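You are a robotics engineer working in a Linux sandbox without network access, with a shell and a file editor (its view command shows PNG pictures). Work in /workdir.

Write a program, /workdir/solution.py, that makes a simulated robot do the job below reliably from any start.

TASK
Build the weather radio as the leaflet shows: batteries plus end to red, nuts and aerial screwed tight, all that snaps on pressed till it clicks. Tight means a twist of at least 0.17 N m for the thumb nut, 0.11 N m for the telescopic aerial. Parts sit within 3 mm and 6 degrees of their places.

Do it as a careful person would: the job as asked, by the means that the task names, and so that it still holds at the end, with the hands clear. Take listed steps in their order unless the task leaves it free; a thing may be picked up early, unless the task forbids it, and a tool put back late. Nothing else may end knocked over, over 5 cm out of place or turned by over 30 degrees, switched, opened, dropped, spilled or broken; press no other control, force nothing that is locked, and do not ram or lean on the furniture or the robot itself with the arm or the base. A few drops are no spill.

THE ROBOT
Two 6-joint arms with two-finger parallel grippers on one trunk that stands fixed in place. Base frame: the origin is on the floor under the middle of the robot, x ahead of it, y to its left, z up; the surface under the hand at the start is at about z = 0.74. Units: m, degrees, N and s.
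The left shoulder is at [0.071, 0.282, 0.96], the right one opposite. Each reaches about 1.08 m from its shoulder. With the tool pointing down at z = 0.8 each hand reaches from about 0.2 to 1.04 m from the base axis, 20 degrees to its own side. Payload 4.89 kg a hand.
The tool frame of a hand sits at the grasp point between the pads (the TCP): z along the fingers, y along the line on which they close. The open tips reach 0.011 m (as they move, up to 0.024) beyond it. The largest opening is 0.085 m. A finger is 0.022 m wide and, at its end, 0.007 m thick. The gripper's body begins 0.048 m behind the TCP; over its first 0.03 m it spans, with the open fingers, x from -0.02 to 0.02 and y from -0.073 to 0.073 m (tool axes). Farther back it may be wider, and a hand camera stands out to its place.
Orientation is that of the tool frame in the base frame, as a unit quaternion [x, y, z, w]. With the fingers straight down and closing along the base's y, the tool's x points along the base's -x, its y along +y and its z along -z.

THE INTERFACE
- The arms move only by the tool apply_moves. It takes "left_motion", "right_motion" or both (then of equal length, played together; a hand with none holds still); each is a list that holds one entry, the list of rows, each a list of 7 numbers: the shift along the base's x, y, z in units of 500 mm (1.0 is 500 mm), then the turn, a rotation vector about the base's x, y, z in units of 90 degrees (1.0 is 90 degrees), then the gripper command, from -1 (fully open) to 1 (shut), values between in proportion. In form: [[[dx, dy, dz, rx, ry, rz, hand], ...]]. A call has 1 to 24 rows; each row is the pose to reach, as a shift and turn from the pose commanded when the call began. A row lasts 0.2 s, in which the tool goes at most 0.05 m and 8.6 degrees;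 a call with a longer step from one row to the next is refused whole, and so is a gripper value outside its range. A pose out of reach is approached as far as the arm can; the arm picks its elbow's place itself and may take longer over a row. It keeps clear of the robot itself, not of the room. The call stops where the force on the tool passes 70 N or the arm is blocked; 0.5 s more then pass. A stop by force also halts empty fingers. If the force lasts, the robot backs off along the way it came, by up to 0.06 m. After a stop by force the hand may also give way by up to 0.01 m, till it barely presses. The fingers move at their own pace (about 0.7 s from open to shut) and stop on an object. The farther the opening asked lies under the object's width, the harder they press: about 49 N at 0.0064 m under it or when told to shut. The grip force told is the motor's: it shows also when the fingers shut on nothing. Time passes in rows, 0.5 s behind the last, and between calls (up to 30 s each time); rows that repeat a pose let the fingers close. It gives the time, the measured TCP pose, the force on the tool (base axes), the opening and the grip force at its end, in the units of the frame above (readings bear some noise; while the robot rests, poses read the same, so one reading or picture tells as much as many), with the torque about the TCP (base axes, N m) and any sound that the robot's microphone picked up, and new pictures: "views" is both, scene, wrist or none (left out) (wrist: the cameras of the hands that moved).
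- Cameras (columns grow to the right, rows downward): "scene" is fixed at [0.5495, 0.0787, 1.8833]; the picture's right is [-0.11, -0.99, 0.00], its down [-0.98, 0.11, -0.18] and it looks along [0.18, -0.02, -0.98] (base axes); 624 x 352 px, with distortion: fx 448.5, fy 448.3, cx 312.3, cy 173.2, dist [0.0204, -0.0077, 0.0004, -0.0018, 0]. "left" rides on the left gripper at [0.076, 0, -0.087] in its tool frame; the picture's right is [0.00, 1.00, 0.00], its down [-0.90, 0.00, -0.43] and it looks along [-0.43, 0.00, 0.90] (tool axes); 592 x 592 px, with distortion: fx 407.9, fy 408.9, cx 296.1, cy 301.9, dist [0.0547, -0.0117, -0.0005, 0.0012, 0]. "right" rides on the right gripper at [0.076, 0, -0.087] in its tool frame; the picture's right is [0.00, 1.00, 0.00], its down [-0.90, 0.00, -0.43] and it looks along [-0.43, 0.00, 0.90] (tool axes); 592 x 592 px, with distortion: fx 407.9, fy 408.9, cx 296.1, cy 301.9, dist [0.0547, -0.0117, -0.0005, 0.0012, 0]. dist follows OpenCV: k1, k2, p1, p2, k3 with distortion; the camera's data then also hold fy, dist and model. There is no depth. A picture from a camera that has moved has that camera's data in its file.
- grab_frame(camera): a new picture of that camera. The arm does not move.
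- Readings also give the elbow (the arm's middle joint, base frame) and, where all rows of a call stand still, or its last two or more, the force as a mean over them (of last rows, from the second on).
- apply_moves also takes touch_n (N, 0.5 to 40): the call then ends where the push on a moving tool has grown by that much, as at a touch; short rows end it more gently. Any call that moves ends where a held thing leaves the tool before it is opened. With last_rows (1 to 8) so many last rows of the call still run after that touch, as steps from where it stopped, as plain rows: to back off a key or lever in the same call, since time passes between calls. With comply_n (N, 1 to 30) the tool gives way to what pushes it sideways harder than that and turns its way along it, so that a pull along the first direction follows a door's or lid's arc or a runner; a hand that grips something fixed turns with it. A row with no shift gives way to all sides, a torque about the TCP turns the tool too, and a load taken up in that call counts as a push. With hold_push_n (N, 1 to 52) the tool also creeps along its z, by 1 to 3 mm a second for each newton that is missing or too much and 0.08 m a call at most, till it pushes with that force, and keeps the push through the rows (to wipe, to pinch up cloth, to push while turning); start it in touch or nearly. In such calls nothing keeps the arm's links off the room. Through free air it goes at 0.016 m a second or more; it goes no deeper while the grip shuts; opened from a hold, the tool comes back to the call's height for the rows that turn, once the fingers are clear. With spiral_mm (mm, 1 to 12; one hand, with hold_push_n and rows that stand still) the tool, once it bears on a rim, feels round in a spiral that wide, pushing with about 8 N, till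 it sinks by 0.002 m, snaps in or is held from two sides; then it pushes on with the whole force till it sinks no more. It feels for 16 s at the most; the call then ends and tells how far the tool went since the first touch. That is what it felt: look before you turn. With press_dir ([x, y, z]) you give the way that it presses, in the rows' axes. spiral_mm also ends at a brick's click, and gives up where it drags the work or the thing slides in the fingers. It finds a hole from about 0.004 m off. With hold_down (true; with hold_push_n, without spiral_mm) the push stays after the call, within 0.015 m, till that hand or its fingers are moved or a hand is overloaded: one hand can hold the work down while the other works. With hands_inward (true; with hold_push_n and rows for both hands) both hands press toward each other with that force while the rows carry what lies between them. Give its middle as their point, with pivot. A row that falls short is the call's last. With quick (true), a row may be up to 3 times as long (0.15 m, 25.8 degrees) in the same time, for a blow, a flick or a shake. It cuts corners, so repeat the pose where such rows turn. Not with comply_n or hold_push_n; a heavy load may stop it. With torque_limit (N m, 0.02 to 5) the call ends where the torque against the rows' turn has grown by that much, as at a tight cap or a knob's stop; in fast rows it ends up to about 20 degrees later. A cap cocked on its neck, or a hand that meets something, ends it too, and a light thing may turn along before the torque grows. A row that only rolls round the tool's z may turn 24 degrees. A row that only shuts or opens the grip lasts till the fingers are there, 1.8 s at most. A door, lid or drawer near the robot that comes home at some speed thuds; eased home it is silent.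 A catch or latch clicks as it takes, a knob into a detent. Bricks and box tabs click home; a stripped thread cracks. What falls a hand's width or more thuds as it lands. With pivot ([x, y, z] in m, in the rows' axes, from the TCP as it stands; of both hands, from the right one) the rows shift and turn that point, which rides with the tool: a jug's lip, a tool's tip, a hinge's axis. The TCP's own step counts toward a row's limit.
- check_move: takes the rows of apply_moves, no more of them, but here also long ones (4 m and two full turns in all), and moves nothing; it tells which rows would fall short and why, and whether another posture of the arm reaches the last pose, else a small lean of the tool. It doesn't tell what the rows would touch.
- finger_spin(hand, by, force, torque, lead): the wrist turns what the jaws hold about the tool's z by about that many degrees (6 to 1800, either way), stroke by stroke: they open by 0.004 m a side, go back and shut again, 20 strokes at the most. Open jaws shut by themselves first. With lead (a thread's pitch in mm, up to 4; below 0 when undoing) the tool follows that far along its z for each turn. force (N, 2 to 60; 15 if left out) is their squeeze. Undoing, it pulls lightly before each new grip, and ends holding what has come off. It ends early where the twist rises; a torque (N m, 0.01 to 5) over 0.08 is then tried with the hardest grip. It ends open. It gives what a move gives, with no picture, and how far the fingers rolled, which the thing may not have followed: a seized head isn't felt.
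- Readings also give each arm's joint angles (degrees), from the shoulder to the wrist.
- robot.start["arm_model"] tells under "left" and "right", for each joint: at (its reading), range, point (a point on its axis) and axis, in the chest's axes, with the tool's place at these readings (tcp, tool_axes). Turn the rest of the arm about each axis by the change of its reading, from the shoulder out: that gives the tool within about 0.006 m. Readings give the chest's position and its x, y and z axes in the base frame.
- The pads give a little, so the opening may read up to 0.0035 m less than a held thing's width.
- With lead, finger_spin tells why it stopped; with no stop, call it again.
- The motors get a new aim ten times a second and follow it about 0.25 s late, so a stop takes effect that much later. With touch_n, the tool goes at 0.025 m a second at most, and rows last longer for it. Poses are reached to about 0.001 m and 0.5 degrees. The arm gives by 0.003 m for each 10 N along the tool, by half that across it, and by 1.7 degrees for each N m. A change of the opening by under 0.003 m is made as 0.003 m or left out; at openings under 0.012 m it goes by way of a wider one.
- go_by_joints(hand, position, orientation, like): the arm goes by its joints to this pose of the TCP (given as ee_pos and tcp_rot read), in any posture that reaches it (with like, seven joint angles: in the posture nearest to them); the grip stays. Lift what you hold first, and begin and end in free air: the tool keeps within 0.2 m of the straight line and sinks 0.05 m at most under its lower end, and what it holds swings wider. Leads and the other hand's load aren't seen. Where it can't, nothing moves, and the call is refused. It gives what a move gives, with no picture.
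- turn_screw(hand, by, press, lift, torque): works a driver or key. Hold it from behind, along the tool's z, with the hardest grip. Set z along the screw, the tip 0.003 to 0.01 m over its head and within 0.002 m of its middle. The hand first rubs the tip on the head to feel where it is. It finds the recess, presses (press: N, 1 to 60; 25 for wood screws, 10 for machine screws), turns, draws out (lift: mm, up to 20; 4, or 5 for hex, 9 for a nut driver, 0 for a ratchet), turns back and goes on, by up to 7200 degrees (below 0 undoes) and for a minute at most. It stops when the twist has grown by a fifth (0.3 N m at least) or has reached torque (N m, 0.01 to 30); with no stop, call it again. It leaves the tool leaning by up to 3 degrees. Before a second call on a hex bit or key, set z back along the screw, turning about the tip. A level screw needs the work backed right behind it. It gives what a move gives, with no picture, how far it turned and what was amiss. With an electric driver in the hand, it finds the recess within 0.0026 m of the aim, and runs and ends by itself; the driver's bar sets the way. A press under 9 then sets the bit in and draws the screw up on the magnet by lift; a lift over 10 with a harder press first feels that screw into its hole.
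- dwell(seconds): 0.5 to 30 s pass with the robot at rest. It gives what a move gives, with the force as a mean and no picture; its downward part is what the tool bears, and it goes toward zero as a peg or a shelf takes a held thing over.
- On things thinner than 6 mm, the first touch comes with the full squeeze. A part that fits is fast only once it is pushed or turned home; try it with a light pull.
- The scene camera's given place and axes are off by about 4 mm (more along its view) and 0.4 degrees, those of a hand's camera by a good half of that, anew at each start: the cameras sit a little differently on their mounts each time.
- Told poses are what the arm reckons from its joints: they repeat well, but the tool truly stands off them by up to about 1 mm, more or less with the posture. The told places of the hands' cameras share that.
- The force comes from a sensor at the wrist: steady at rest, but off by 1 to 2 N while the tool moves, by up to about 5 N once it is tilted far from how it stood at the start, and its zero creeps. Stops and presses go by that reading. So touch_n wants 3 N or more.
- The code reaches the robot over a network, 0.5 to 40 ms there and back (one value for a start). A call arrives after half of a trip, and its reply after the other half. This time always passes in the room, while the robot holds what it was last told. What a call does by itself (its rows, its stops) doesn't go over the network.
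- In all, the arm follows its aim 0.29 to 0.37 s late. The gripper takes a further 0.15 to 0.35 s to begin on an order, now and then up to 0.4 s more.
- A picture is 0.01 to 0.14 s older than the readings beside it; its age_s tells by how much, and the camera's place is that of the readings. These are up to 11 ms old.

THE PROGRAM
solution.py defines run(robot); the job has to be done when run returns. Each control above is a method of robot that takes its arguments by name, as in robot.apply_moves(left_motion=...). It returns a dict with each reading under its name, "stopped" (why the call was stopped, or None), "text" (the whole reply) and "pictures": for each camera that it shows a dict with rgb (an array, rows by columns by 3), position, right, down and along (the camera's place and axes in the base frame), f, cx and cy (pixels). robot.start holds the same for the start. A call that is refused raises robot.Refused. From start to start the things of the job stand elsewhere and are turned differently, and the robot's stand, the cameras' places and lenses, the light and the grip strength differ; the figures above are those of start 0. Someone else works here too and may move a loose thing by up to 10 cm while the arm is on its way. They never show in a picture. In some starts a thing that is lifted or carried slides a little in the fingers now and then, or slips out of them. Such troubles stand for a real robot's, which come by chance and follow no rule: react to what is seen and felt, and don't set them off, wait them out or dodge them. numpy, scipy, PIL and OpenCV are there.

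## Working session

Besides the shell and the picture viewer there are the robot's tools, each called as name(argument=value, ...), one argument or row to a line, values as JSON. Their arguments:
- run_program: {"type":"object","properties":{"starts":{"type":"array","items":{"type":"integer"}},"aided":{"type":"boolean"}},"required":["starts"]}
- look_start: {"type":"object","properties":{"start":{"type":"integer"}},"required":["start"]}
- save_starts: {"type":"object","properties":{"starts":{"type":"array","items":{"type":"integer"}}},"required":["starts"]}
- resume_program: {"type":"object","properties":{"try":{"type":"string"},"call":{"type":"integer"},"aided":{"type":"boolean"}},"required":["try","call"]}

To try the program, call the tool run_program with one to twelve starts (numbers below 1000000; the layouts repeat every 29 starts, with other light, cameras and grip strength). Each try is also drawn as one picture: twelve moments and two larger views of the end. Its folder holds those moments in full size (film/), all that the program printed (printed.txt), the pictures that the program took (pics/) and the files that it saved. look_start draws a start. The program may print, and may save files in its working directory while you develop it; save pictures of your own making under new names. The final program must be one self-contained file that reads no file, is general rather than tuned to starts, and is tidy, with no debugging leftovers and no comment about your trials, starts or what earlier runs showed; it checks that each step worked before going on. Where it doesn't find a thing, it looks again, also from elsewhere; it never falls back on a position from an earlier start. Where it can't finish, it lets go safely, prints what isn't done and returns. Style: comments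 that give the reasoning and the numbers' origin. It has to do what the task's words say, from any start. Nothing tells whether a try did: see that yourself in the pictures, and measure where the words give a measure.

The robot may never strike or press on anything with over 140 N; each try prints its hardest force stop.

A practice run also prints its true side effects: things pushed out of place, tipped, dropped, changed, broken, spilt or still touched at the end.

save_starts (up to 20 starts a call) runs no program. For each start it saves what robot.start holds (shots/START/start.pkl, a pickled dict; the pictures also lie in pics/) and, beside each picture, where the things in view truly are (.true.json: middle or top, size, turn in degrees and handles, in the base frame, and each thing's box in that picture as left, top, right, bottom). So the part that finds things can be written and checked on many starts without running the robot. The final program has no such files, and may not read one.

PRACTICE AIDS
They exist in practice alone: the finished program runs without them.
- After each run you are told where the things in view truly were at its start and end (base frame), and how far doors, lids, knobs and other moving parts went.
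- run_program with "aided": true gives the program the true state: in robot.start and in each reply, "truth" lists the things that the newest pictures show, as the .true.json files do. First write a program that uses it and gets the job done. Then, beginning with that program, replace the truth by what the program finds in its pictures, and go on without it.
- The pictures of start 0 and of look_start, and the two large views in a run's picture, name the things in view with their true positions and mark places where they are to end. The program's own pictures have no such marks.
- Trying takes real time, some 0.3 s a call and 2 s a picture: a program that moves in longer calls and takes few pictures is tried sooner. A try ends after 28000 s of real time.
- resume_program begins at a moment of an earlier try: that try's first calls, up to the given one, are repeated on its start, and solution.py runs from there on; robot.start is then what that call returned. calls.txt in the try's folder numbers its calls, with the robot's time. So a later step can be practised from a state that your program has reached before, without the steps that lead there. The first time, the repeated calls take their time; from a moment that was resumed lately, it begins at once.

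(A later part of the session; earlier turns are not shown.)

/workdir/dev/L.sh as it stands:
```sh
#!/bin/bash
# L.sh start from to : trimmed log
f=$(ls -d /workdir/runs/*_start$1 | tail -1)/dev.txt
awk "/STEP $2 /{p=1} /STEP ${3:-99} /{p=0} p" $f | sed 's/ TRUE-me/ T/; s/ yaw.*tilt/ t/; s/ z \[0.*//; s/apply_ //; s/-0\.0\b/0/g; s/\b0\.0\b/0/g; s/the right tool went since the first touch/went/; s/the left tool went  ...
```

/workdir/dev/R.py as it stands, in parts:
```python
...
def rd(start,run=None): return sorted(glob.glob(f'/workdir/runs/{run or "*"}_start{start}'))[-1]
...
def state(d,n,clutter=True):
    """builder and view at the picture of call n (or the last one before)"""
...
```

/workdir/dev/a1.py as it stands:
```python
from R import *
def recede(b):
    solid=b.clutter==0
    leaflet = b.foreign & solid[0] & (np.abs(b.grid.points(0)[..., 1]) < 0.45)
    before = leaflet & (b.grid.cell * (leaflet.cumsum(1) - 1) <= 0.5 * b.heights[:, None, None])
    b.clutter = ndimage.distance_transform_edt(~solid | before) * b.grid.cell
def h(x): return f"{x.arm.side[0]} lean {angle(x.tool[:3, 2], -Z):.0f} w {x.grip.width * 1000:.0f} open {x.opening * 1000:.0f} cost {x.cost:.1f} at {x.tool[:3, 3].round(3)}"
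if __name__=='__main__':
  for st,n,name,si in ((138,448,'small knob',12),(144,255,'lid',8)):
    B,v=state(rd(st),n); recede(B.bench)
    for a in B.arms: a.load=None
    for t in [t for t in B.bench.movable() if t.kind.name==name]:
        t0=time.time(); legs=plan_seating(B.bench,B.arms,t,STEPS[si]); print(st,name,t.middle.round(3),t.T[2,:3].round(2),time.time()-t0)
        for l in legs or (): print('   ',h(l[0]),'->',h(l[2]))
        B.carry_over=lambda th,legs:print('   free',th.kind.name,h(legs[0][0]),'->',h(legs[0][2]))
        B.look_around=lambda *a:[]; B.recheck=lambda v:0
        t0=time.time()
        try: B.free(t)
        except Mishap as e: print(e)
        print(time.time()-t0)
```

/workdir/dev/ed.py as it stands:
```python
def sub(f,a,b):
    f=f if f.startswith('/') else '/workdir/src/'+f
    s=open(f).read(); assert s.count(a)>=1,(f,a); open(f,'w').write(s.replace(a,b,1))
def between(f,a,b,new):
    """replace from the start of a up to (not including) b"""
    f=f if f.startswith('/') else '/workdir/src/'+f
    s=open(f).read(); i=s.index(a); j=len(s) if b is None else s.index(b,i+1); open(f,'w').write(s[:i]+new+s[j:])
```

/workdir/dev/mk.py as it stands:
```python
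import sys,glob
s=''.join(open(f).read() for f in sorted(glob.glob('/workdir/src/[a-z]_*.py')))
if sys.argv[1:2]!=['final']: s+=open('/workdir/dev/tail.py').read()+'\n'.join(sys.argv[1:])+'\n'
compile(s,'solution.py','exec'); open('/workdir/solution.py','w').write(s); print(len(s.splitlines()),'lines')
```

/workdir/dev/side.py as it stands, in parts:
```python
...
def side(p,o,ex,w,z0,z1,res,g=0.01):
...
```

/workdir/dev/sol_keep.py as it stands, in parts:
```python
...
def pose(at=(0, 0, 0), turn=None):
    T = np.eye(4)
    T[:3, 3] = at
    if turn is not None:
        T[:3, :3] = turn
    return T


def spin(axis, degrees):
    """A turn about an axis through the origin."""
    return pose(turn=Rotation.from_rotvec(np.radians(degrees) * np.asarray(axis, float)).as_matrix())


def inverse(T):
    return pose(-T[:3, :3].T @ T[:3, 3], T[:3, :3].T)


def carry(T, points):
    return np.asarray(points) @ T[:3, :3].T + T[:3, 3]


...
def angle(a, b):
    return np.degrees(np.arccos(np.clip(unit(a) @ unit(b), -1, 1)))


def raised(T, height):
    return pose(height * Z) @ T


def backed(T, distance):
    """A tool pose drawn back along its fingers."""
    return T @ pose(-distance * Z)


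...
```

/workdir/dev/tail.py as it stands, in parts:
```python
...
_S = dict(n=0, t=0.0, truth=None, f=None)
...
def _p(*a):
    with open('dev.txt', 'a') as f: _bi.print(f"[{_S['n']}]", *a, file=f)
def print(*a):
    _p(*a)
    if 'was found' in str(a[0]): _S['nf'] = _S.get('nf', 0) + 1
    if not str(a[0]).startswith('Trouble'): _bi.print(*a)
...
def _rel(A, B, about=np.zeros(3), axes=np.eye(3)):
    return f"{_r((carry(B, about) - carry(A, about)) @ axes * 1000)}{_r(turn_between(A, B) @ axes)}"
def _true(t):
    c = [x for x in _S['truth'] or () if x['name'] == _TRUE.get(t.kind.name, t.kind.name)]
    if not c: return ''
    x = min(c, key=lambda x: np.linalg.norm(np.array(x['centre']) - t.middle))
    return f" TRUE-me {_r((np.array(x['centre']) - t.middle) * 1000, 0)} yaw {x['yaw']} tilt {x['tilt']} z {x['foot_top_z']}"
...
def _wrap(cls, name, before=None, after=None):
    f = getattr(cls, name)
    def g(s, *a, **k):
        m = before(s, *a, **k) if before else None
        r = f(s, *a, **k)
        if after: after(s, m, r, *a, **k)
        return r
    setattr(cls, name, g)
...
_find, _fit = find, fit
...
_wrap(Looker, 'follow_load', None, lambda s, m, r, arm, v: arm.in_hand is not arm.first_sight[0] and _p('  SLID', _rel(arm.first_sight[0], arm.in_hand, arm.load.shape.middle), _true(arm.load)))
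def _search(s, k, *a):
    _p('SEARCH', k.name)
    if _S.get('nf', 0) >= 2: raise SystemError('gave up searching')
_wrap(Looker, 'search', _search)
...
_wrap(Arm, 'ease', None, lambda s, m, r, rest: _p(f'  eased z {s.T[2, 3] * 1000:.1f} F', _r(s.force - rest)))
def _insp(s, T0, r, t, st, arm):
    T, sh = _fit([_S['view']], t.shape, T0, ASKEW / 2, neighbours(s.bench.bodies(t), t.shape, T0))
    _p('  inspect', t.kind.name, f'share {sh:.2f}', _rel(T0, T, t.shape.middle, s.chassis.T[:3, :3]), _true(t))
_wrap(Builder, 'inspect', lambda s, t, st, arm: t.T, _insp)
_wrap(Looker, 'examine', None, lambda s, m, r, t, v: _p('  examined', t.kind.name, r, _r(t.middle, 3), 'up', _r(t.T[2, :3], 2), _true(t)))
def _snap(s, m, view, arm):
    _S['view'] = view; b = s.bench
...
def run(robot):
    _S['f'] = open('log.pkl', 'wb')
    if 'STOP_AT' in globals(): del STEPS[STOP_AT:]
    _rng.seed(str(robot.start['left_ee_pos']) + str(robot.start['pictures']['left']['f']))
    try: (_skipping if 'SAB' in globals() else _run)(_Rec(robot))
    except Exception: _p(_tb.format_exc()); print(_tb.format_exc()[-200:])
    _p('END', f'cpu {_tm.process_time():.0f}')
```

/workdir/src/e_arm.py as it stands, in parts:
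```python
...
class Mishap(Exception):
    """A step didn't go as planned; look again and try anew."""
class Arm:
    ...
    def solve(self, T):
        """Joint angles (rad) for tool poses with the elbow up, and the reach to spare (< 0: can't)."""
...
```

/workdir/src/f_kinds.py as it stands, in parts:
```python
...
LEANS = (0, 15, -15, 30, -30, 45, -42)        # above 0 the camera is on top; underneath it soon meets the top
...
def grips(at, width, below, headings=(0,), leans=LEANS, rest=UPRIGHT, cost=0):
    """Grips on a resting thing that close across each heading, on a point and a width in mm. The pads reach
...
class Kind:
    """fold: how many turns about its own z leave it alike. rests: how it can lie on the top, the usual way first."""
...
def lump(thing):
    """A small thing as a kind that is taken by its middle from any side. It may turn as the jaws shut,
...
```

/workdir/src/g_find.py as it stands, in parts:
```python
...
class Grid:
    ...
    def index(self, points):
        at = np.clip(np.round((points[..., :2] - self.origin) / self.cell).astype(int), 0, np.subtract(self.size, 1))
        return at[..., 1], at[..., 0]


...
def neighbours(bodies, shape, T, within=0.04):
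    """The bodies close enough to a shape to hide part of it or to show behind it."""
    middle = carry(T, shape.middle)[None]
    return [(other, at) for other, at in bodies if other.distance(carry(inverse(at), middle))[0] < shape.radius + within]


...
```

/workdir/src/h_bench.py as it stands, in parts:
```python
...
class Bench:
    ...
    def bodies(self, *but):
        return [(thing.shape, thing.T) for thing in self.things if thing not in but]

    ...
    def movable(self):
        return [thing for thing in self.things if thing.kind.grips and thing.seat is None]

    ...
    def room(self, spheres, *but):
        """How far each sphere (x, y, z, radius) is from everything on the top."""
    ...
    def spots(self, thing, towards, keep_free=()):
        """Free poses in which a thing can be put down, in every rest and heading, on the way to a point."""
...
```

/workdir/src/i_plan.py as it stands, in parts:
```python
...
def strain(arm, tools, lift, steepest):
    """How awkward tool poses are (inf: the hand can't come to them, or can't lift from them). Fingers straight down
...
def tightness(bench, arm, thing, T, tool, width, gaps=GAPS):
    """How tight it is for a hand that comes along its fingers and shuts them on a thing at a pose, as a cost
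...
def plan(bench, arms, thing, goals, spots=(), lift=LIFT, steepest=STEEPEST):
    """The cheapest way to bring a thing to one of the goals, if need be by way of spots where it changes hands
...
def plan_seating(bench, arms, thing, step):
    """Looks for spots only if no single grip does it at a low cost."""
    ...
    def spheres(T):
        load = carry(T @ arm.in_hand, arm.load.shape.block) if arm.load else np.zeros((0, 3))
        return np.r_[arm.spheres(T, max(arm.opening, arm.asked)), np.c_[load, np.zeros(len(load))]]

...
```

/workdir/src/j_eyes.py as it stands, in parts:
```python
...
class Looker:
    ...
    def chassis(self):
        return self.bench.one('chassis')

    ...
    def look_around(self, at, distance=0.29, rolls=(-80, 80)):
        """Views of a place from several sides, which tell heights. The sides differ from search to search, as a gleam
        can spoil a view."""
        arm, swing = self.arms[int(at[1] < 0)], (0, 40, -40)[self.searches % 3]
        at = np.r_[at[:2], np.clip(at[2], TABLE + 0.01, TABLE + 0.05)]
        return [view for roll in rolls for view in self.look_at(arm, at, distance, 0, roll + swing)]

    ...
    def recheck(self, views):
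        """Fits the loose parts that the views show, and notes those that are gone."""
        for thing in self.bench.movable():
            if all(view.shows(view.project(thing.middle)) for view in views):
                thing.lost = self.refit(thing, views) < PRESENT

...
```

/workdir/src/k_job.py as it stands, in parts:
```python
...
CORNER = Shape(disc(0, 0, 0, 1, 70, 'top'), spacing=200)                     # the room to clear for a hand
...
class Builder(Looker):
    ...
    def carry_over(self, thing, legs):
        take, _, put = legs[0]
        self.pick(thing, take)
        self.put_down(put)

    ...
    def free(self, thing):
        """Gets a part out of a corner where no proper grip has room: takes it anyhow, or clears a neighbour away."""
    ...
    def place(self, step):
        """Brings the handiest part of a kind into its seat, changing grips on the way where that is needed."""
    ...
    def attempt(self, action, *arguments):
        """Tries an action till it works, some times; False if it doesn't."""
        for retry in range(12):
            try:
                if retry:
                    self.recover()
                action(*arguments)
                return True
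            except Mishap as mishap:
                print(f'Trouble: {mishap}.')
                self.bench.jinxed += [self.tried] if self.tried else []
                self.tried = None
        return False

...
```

```bash
cd /workdir/dev; cat > e.py <<'EOF'
from ed import *
between('k_job.py','    def free(self, thing):','    def place(self, step):','''    def free(self, thing):
        """Gets a part out of a corner where no proper grip has room: takes it anyhow, or clears a neighbour away."""
        bench, corner = self.bench, [(CORNER, pose(thing.middle))]
        near = [other for other in bench.movable() if neighbours([(other.shape, other.T)], thing.shape, thing.T)]
        for loose in sorted(near, key=lambda other: np.linalg.norm(other.middle - thing.middle)):
            proper = loose.kind
            for kind in [proper, lump(loose)][loose is thing:1 + (loose.shape.radius < 0.05)]:
                loose.kind = kind
                legs = plan(bench, self.arms, loose, bench.spots(loose, loose.middle, corner))
                loose.kind = proper
                if legs:
                    return self.carry_over(loose, legs)
        self.recheck(self.look_around(thing.middle))
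        raise Mishap(f'no hand can bring the {thing.kind.name} to its place')

''')
EOF
python e.py; OPENBLAS_NUM_THREADS=1 python a1.py; W=150 ./L.sh 138 12 | head -70
```

```text
138 small knob [1.027 0.182 0.748] [-0. -0.  1.] 0.3778040409088135
    l lean 30 w 22 open 44 cost 0.6 at [1.021 0.183 0.77 ] -> l lean 30 w 22 open 44 cost 0.6 at [0.681 0.126 0.77 ]
    l lean 0 w 22 open 44 cost 0.0 at [0.687 0.124 0.767] -> l lean 1 w 22 open 44 cost 0.0 at [0.764 0.211 0.815]
   free small knob l lean 30 w 22 open 44 cost 0.6 at [1.021 0.183 0.771] -> l lean 30 w 22 open 44 cost 0.6 at [0.772 0.381 0.771]
0.21700215339660645
138 small knob [1.061 0.018 0.748] [ 0. -0.  1.] 0.2768702507019043
no hand can bring the small knob to its place
0.22242498397827148
144 lid [ 1.084 -0.265  0.752] [-0. -0.  1.] 0.0908966064453125
    r lean 42 w 50 open 72 cost 1.3 at [ 1.077 -0.266  0.774] -> r lean 42 w 50 open 72 cost 1.3 at [ 0.807 -0.383  0.774]
    r lean 0 w 10 open 32 cost 0.0 at [ 0.813 -0.38   0.776] -> r lean 1 w 10 open 32 cost 0.0 at [ 0.806 -0.052  0.814]
no hand can bring the lid to its place
0.012654542922973633
[429] STEP 12 small knob cpu 47 t 1084
[429] take small knob l lean 15 w 22 open 44 cost 0.3 at [0.98 0.079 0.769]
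[431] refit small knob 1 0.94 [-0.9 -0.1 0][0 0 0] T [1.0 0 1.0] t 0
[433] refit small knob 2 0.92 [0.2 0.1 0][0 0 0] T [1.0 0 1.0] t 0
[435] gripped 21.6 F [0.4 -0.3 -0.6]
[436] sight 0.76 [0.1 0 0][0 0 0] T [1.0 0 1.0] t 0
[437] insert small knob l lean 15 w 22 open 44 cost 0.1 at [0.763 0.208 0.817]
[438] l {} at [974.5 80.3 848.9] F [0.5 -0.5 -1.0] tz 0.01 w 0 | stopped in row 2 (left hand): the held thing left the tool; the commanded pose is now
[438] Trouble: the small knob slipped out of the fingers.
[438] RECOVER
[438] SEARCH small knob
[442] refit small knob 2 0.87 [-0.4 -0.2 0][0 0 0] T [1.0 0 1.0] t 0
[442] find small knob 0.36 [1.061 0.018 0.748][0 0 1.0] T [-1.0 1.0 3.0] t 90
[448] examined small knob True [1.06 0.019 0.751] up [-1.0 0 0] T [0 0 0] t 90
[448] STEP 12 small knob cpu 50 t 1118
[448] take small knob l lean 30 w 22 open 44 cost 0.6 at [1.021 0.183 0.77]
[450] refit small knob 1 0.90 [-0.4 0.4 0][0 0 0] T [1.0 0 1.0] t 0
[452] refit small knob 2 0.88 [-0.1 0.1 0][0 0 0] T [1.0 0 1.0] t 0
[454] gripped 21.9 F [0.7 0.3 -0.4]
[455] sight 0.87 [-0.3 0 0][0 0 0] T [1.0 0 1.0] t 0
[456] put_down l lean 30 w 22 open 44 cost 0.6 at [0.681 0.126 0.77]
[460] sight 0.90 [-0.3 -0.1 0.4][0 0.6 0] T [1.0 -1.0 0] t 0
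[462] l {'touch_': 4} at [681.0 125.7 769.6] F [1.7 -0.2 -0.8] tz 0.02 w 0.0219 | touch
[464] take small knob l lean 0 w 22 open 44 cost 0 at [0.687 0.124 0.767]
[466] refit small knob 1 0.95 [0.7 -0.4 0][0 0 0] T [1.0 0 1.0] t 0
[468] refit small knob 2 0.88 [-0.2 0.1 0][0 0 0] T [1.0 0 1.0] t 0
[470] gripped 21.9 F [1.7 -0.9 -0.4]
[471] sight 0.71 [0.1 -0.1 0][0 0 0] T [1.0 -1.0 1.0] t 0
[472] insert small knob l lean 1 w 22 open 44 cost 0 at [0.764 0.211 0.815]
[475] sight 0.74 [-0.3 0.3 0.8][0 -0.1 0] T [0 1.0 0] t 1
[475] refit chassis 1 0.82 [0 0.7 0][0 0 -0.1] 
[478] l {'touch_': 4} at [764.0 211.4 815.8] F [0.3 -0.5 0.5] tz 0.01 w 0.0219 | touch
[479] l {'hold_p': 6} at [764.4 211.3 815.6] F [-0.2 -0.3 6.0] tz 0 w 0.0219 | 
[480] eased z 815.8 F [-0.4 -0.2 1.4]
[480] lowered True [0.2 0.5 1.4][0.3 0 -0.4] F [0.3 0 -0.3] []
[483] inspect small knob 0.94 [0.2 -0.1 0.1][0.2 0.6 0] T [2.0 1.0 2.0] t 0
[483] approach small knob l lean 0 w 0 open 0 cost 0 at [0.764 0.211 0.837]
[485] refit chassis 1 0.84 [0 -0.2 0][0 0 0] 
[487] l {'touch_': 4} at [764.5 210.9 829.9] F [0.4 0.2 1.6] tz 0 w 0 | touch
[487] top high 0.5 z 829.9
[488] l {'hold_p': 15} at [765.0 210.6 829.6] F [-2.6 1.1 13.9] tz 0 w 0 | 
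[489] l {'hold_p': 25} at [764.4 210.8 828.3] F [-4.6 0.2 24.4] tz -0.01 w 0 | heard: snap
[491] eased z 829.9 F [-0.3 0.3 0]
[492] STEP 13 small knob cpu 52 t 1187
[496] refit small knob 2 0.88 [-0.2 -0.1 0][0 0 0.4] T [0 0 0] t 90
[496] Trouble: no hand can bring the small knob to its place.
[496] RECOVER
[496] STEP 13 small knob cpu 53 t 1196
[500] refit small knob 2 0.87 [0.2 -0.1 0][0 0 0] T [0 0 0] t 90
[500] Trouble: no hand can bring the small knob to its place.
[500] RECOVER
[500] STEP 13 small knob cpu 53 t 1208
[504] refit small knob 2 0.87 [-0.3 0.1 0][0 0 -0.5] T [0 0 0] t 90
[504] Trouble: no hand can bring the small knob to its place.
[504] RECOVER
[504] STEP 13 small knob cpu 54 t 1219
[508] refit small knob 2 0.88 [0.3 0 0][0 0 -0.1] T [0 0 0] t 90
[508] Trouble: no hand can bring the small knob to its place.
[508] RECOVER
[508] STEP 13 small knob cpu 54 t 1231
[512] refit small knob 2 0.88 [-0.2 -0.1 0][0 0 0.5] T [0 0 0] t 90
[512] Trouble: no hand can bring the small knob to its place.
[512] RECOVER
[512] STEP 13 small knob cpu 54 t 1242
[516] refit small knob 2 0.87 [0.2 0.2 0][0 0 -0.1] T [0 0 0] t 90
[516] Trouble: no hand can bring the small knob to its place.
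[516] RECOVER
[516] STEP 13 small knob cpu 55 t 1254
[520] refit small knob 2 0.86 [0.1 -0.2 0][0 0 0] T [0 0 0] t 90
[520] Trouble: no hand can bring the small knob to its place.
```

```bash
cd /workdir/dev; export OPENBLAS_NUM_THREADS=1; python R.py 138:444:small 138:446:small 138:448:small 138:494:small 138:496:small; cat > a2.py <<'EOF'
from a1 import *
B,v=state(rd(138),500); recede(B.bench); b=B.bench
for a in B.arms: a.load=None
t=[t for t in b.movable() if t.kind.name=='small knob'][0]; print(t.middle,t.T[:3,2])
legs=plan_seating(B.bench,B.arms,t,STEPS[13])
for l in legs or (): print('   ',h(l[0]),'->',h(l[2]))
def why(B,t,kind):
  T=t.T
  for arm in B.arms:
    for gi,g in enumerate(kind.grips):
        tools=T@kind.symmetries@g.tool
        J,sp=arm.solve(tools); c=strain(arm,tools,LIFT,70)
        for k,tool in enumerate(tools):
            if c[k]<np.inf:
                lean=angle(tool[:3,2],-Z)
                S=arm.spheres(tool,g.width); r=b.room(S,t); i=r.argmin()
                S2=arm.spheres(tool,g.width+.008); r2=b.room(S2,t); i2=r2.argmin()
                print(arm.side[0],gi,k,f'w{g.width*1000:.0f} lean {lean:.0f} head {np.degrees(np.arctan2(tool[1,2],tool[0,2])):.0f} strain {c[k]:.1f} low {(S[:,2]-S[:,3]).min()-TABLE:.4f} room {r[i]:.3f}',np.round(carry(inverse(tool),S[i,:3])*1000),f'{r2[i2]:.3f}',np.round(carry(inverse(tool),S2[i2,:3])*1000),tightness(b,arm,t,T,tool,g.width)[0])
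why(B,t,lump(t))
r,c=b.grid.index(t.middle); np.set_printoptions(linewidth=200)
for l in (0,3,6): print((b.clutter[l,r-5:r+6,c-5:c+8]*1000).astype(int))
EOF
python a2.py
```

```text
[1.05998535 0.01899569 0.75090655] [ 5.74369874e-01 -8.18595900e-01 -1.58156736e-08]
[[56 49 42 35 28 22 15  9  7  0  0  0  0]
 [56 49 42 35 28 21 14  7  0  0  0  0  0]
 [56 49 42 35 28 21 14  7  0  0  0  0  0]
 [56 49 42 35 28 21 14  7  0  0  0  0  0]
 [56 49 42 35 28 21 14  7  0  0  0  0  0]
 [56 49 42 35 28 21 14  7  0  0  0  0  0]
 [56 49 42 35 28 21 14  7  0  0  0  0  0]
 [56 49 42 35 28 21 14  7  0  0  0  0  0]
 [56 49 42 35 28 21 14  7  0  0  0  0  0]
 [56 49 42 35 28 21 14  7  0  0  0  0  0]
 [56 49 42 35 28 21 14  7  0  0  0  0  0]]
[[58 51 44 38 32 26 21 15  9  7  0  0  0]
 [57 50 44 37 31 25 19 14  7  0  0  0  0]
 [57 50 44 37 31 25 19 14  7  0  0  0  0]
 [57 50 44 37 31 25 19 14  7  0  0  0  0]
 [57 50 44 37 31 25 19 14  7  0  0  0  0]
 [57 50 44 37 31 25 19 14  7  0  0  0  0]
 [57 50 44 37 31 25 19 14  7  0  0  0  0]
 [57 50 44 37 31 25 19 14  7  0  0  0  0]
 [57 50 44 37 31 25 19 14  7  0  0  0  0]
 [57 50 44 37 31 25 19 14  7  0  0  0  0]
 [57 50 44 37 31 25 19 14  7  0  0  0  0]]
[[66 60 53 47 41 35 29 23 17 12  9  7  0]
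 [66 59 53 46 40 35 28 22 15  9  7  0  0]
 [66 59 53 46 40 35 28 22 15  9  7  0  0]
 [66 59 53 46 40 35 28 22 15  9  7  0  0]
 [66 59 53 46 40 35 28 22 15  9  7  0  0]
 [66 59 53 46 40 35 28 22 15  9  7  0  0]
 [66 59 53 46 40 35 28 22 15  9  7  0  0]
 [66 59 53 46 40 35 28 22 15  9  7  0  0]
 [66 59 53 46 40 35 28 22 15  9  7  0  0]
 [66 59 53 46 40 35 28 22 15  9  7  0  0]
 [66 59 53 46 40 35 28 22 15  9  7  0  0]]
```

View /workdir/dev/m.png

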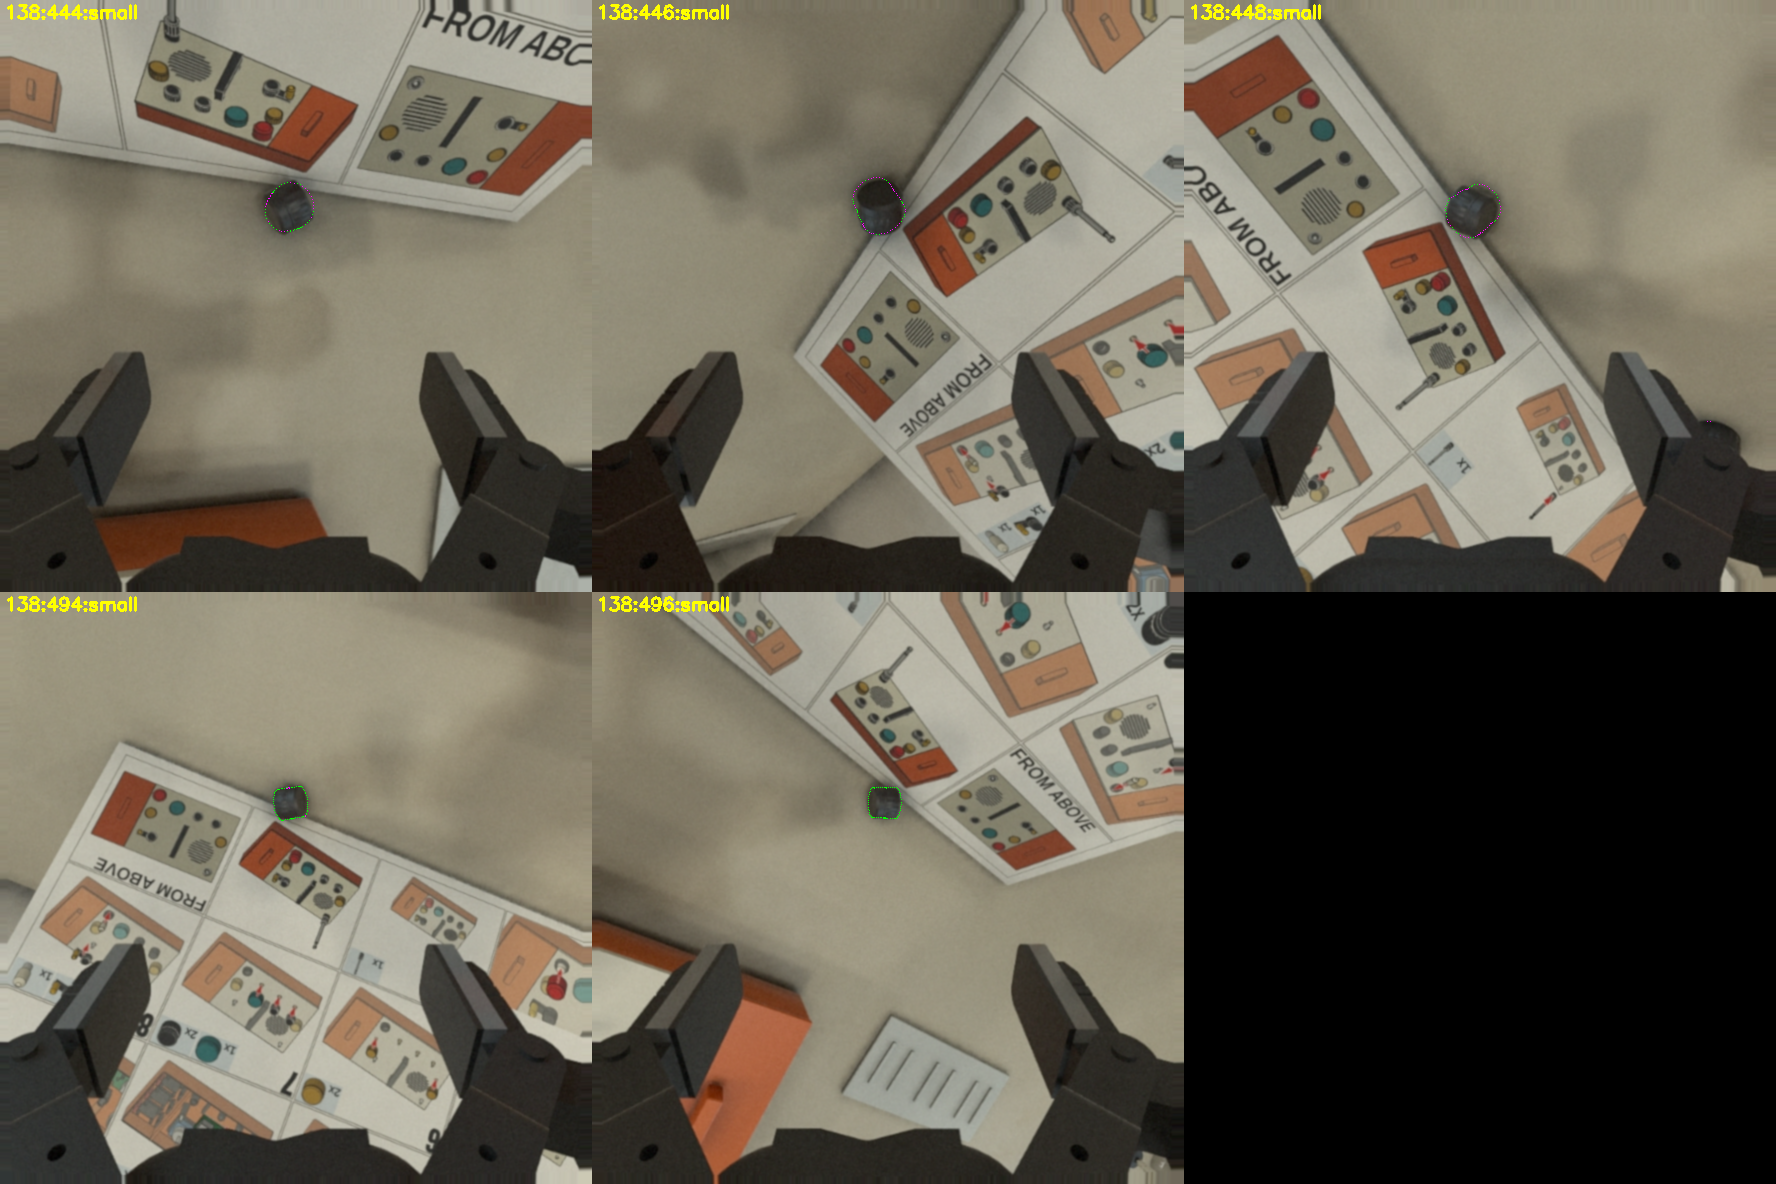

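```bash
cd /workdir/dev; export OPENBLAS_NUM_THREADS=1; cat > a2.py <<'EOF'
from a1 import *
B,v=state(rd(138),500); recede(B.bench); b=B.bench
for a in B.arms: a.load=None
t=[t for t in b.movable() if t.kind.name=='small knob'][0]; print(t.middle,t.T[:3,2])
K=lump(t); print(len(K.grips))
for arm in B.arms:
    for gi,g in enumerate(K.grips):
        tool=t.T@g.tool
        if tool[0,2]>0.35 and abs(tool[1,2])<0.45:
            J,sp=arm.solve(tool); S=arm.spheres(tool,g.width); r=b.room(S,t); i=r.argmin()
            print(arm.side[0],f'w{g.width*1000:.0f} lean {angle(tool[:3,2],-Z):.0f} head {np.degrees(np.arctan2(tool[1,2],tool[0,2])):.0f} roll {np.degrees(J[5]):.0f} spare {sp:.3f} {arm.solve(raised(tool,LIFT))[1]:.3f} {arm.solve(backed(tool,LOOK))[1]:.3f} low {(S[:,2]-S[:,3]).min()-TABLE:.4f} room {r[i]:.3f}',np.round(carry(inverse(tool),S[i,:3])*1000),tightness(b,arm,t,t.T,tool,g.width)[0])
EOF
python a2.py
```

```text
[1.05998535 0.01899569 0.75090655] [ 5.74369874e-01 -8.18595900e-01 -1.58156736e-08]
168
l w26 lean 30 head -0 roll -165 spare -0.047 -0.047 -0.011 low 0.0082 room 0.011 [ 8. 16. 21.] 0.0
l w26 lean 45 head 0 roll -167 spare -0.018 -0.015 0.038 low 0.0084 room -0.001 [-137.  -34. -255.] inf
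l w23 lean 30 head 15 roll -150 spare -0.062 -0.062 -0.033 low 0.0082 room 0.006 [ 3. 15. 21.] 0.07999999999999999
l w23 lean 45 head 15 roll -153 spare -0.039 -0.037 0.006 low 0.0084 room 0.011 [ 2. 15. 21.] 0.07999999999999999
l w19 lean 30 head 30 roll -134 spare -0.084 -0.084 -0.064 low 0.0082 room 0.004 [ 8. 13. 21.] 0.33749999999999997
l w19 lean 45 head 30 roll -138 spare -0.067 -0.065 -0.036 low 0.0084 room 0.004 [ 8. 13. 21.] 0.33749999999999997
l w20 lean 30 head 45 roll -117 spare -0.111 -0.111 -0.102 low 0.0082 room 0.004 [ 8. 14. 21.] 0.605
l w24 lean 30 head -45 roll -30 spare -0.045 -0.045 -0.010 low 0.0082 room 0.004 [-8. 15. 21.] 0.665
l w26 lean 30 head -30 roll -15 spare -0.038 -0.037 0.001 low 0.0082 room 0.004 [-8. 17. 21.] 0.33749999999999997
l w26 lean 42 head -30 roll -14 spare -0.009 -0.007 0.048 low 0.0083 room 0.002 [ 132.  -34. -248.] 0.4491103278805487
l w27 lean 30 head -15 roll -0 spare -0.039 -0.038 0.001 low 0.0082 room 0.006 [-2. 17. 21.] 0.26003787975412496
l w27 lean 42 head -15 roll -0 spare -0.010 -0.008 0.046 low 0.0083 room -0.002 [  80.    0. -103.] inf
l w26 lean 30 head -0 roll 15 spare -0.047 -0.047 -0.011 low 0.0082 room 0.011 [-7. 16. 21.] 0.0
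l w26 lean 42 head -0 roll 13 spare -0.022 -0.020 0.030 low 0.0083 room -0.009 [  80.    0. -103.] inf
l w23 lean 30 head 15 roll 30 spare -0.062 -0.062 -0.033 low 0.0082 room 0.006 [ -3. -15.  21.] 0.07999999999999999
l w23 lean 42 head 15 roll 27 spare -0.042 -0.040 0.000 low 0.0083 room -0.006 [  80.    0. -103.] inf
l w19 lean 30 head 30 roll 46 spare -0.084 -0.084 -0.064 low 0.0082 room 0.004 [ -8. -13.  21.] 0.33749999999999997
l w19 lean 42 head 30 roll 43 spare -0.069 -0.068 -0.040 low 0.0083 room 0.004 [ -8. -13.  21.] 0.33749999999999997
l w20 lean 30 head 45 roll 63 spare -0.111 -0.111 -0.102 low 0.0082 room 0.004 [ -7. -14.  21.] 0.605
l w24 lean 30 head -45 roll 150 spare -0.045 -0.045 -0.010 low 0.0082 room 0.004 [  7. -15.  21.] 0.665
l w26 lean 30 head -30 roll 165 spare -0.038 -0.037 0.001 low 0.0082 room 0.004 [  8. -17.  21.] 0.33749999999999997
l w26 lean 45 head -30 roll 167 spare -0.004 -0.001 0.057 low 0.0084 room -0.012 [-129.   31. -245.] inf
l w27 lean 30 head -15 roll 180 spare -1.000 -1.000 -1.000 low 0.0082 room 0.006 [  2. -17.  21.] 0.26003787975412496
l w27 lean 45 head -15 roll 180 spare -1.000 -1.000 -1.000 low 0.0084 room -0.012 [-133.    1. -246.] inf
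r w26 lean 30 head -0 roll 164 spare -0.063 -0.063 -0.028 low 0.0082 room -0.002 [-238.  227. -331.] inf
r w26 lean 45 head 0 roll 166 spare -0.034 -0.032 0.020 low 0.0084 room -0.040 [-179.  217. -352.] inf
r w23 lean 30 head 15 roll 178 spare -1.000 -1.000 -1.000 low 0.0082 room -0.002 [-278.  144. -352.] inf
r w23 lean 45 head 15 roll 179 spare -1.000 -1.000 -1.000 low 0.0084 room -0.045 [-210.  143. -379.] inf
r w19 lean 30 head 30 roll -167 spare -0.052 -0.052 -0.013 low 0.0082 room 0.004 [ 8. 13. 21.] 0.33749999999999997
r w19 lean 45 head 30 roll -169 spare -0.018 -0.016 0.043 low 0.0084 room -0.016 [-232.   60. -402.] inf
r w20 lean 30 head 45 roll -152 spare -0.059 -0.058 -0.023 low 0.0082 room 0.004 [ 8. 14. 21.] 0.605
r w24 lean 30 head -45 roll -65 spare -0.129 -0.130 -0.122 low 0.0082 room 0.004 [-8. 15. 21.] 0.665
r w26 lean 30 head -30 roll -48 spare -0.102 -0.102 -0.083 low 0.0082 room 0.004 [-8. 17. 21.] 0.33749999999999997
r w26 lean 42 head -30 roll -46 spare -0.088 -0.086 -0.060 low 0.0083 room 0.004 [-8. 17. 21.] 0.33749999999999997
r w27 lean 30 head -15 roll -32 spare -0.079 -0.079 -0.051 low 0.0082 room 0.006 [-2. 17. 21.] 0.26003787975412496
r w27 lean 42 head -15 roll -29 spare -0.060 -0.058 -0.019 low 0.0083 room -0.012 [ 146. -288. -317.] inf
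r w26 lean 30 head -0 roll -16 spare -0.063 -0.063 -0.028 low 0.0082 room -0.002 [ 238. -227. -331.] inf
r w26 lean 42 head -0 roll -15 spare -0.038 -0.036 0.012 low 0.0083 room -0.034 [ 190. -218. -349.] inf
r w23 lean 30 head 15 roll -2 spare -0.054 -0.053 -0.015 low 0.0082 room -0.002 [ 278. -144. -352.] inf
r w23 lean 42 head 15 roll -1 spare -0.026 -0.024 0.031 low 0.0083 room -0.038 [ 223. -143. -375.] inf
r w19 lean 30 head 30 roll 13 spare -0.052 -0.052 -0.013 low 0.0082 room 0.004 [ -8. -13.  21.] 0.33749999999999997
r w19 lean 42 head 30 roll 12 spare -0.023 -0.021 0.034 low 0.0083 room -0.014 [ 245.  -59. -396.] inf
r w20 lean 30 head 45 roll 28 spare -0.059 -0.058 -0.023 low 0.0082 room 0.004 [ -7. -14.  21.] 0.605
r w24 lean 30 head -45 roll 115 spare -0.129 -0.130 -0.122 low 0.0082 room 0.004 [  7. -15.  21.] 0.665
r w26 lean 30 head -30 roll 132 spare -0.102 -0.102 -0.083 low 0.0082 room 0.004 [  8. -17.  21.] 0.33749999999999997
r w26 lean 45 head -30 roll 135 spare -0.086 -0.084 -0.056 low 0.0084 room 0.004 [  8. -17.  21.] 0.33749999999999997
r w27 lean 30 head -15 roll 148 spare -0.079 -0.079 -0.051 low 0.0082 room 0.006 [  2. -17.  21.] 0.26003787975412496
r w27 lean 45 head -15 roll 152 spare -0.057 -0.054 -0.013 low 0.0084 room -0.013 [-138.  285. -320.] inf
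```

```bash
cd /workdir/dev; export OPENBLAS_NUM_THREADS=1; cat > e.py <<'EOF'
from ed import *
between('f_kinds.py','def lump(thing):','WALL_GRIPS','''def lump(thing):
    """A small thing as a kind that is taken by its middle from any side, and leaning as far as the top allows.
    It may turn as the jaws shut, so such grips serve to get it out of a corner, but not to fit it."""
    shape, rest, ways = thing.shape, pose(turn=thing.T[:3, :3]), []
    for heading in range(0, 360, 10):
        turned = spin(Z, -heading) @ rest
        x, y, z = carry(turned, shape.wire - shape.middle).T / MM
        y = y[np.abs(x) <= max(11, np.abs(x).min())]      # what comes between the pads
        at = shape.middle / MM + (y.min() + y.max()) / 2 * turned[1, :3]
        ways += grips(at, min(np.ptp(y), 80), min(4, -z.min() - 2), (heading,), LEANS + (52, 60, -48), rest)
    widest = min(0.07, 1.5 * min(grip.width for grip in ways))
    return Kind(thing.kind.name, shape, [g._replace(play=0.45 * g.width) for g in ways if g.width < widest], rests=[rest])


''')
EOF
python e.py; sed -i 's/if tool\[0,2\]>0.35 and abs(tool\[1,2\])<0.45:/if arm.solve(tool)[1]>-0.003:/' a2.py; python a2.py
```

```text
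[1.05998535 0.01899569 0.75090655] [ 5.74369874e-01 -8.18595900e-01 -1.58156736e-08]
360
l w26 lean 48 head -30 roll -13 spare 0.000 0.003 0.064 low 0.0083 room -0.026 [ 127.  -28. -242.] inf
l w27 lean 48 head -20 roll -4 spare 0.000 0.003 0.065 low 0.0083 room -0.028 [ 130.  -10. -242.] inf
l w25 lean 52 head -40 roll 160 spare -0.002 0.002 0.063 low 0.0083 room -0.048 [-123.   46. -243.] inf
l w25 lean 60 head -40 roll 163 spare -0.001 0.004 0.071 low -0.0200 room -0.062 [-124.   38. -242.] inf
l w26 lean 52 head -30 roll 168 spare 0.004 0.008 0.072 low 0.0083 room -0.043 [-127.   27. -242.] inf
```

```bash
cd /workdir/dev; cat > e.py <<'EOF'
from ed import *
sub('f_kinds.py','LEANS + (52, 60, -48)','LEANS + (52, -48)')
sub('k_job.py',"""            except Mishap as mishap:
                print(f'Trouble: {mishap}.')""","""            except Exception as mishap:                   # a spoilt picture can upset the sums too; the hands must get free
                print(f'Trouble: {mishap}.')""")
sub('/workdir/dev/tail.py',"    if 'was found' in","    if str(a[0]).startswith('Trouble') and not isinstance(__import__('sys').exc_info()[1], Mishap): _p('Error', _tb.format_exc())\n    if 'was found' in")
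sub('/workdir/dev/tail.py',"raise SystemError('gave up searching')","raise _Quit('gave up searching')")
sub('/workdir/dev/tail.py',"def _search(","class _Quit(BaseException): pass\ndef _search(")
sub('/workdir/dev/tail.py',"    except Exception: _p(","    except (Exception, _Quit): _p(")
between('/workdir/dev/tail.py',"def _insp(","_wrap(Looker, 'examine'","""def _insp(s, T0, r, t, st, arm):
    T, sh = _fit([_S['view']], t.shape, t.T, ASKEW / 2, neighbours(s.bench.bodies(t), t.shape, t.T))
    _p('  inspect', t.kind.name, f'share {sh:.2f}', _rel(t.T, T, t.shape.middle, s.chassis.T[:3, :3]), _true(t))
_wrap(Builder, 'inspect', lambda s, t, st, arm: t.T, _insp)
_wrap(Builder, 'free', lambda s, t: _p('FREE', t.kind.name))
""")
EOF
python e.py; cd ..; python dev/mk.py
```

```text
2031 lines
```

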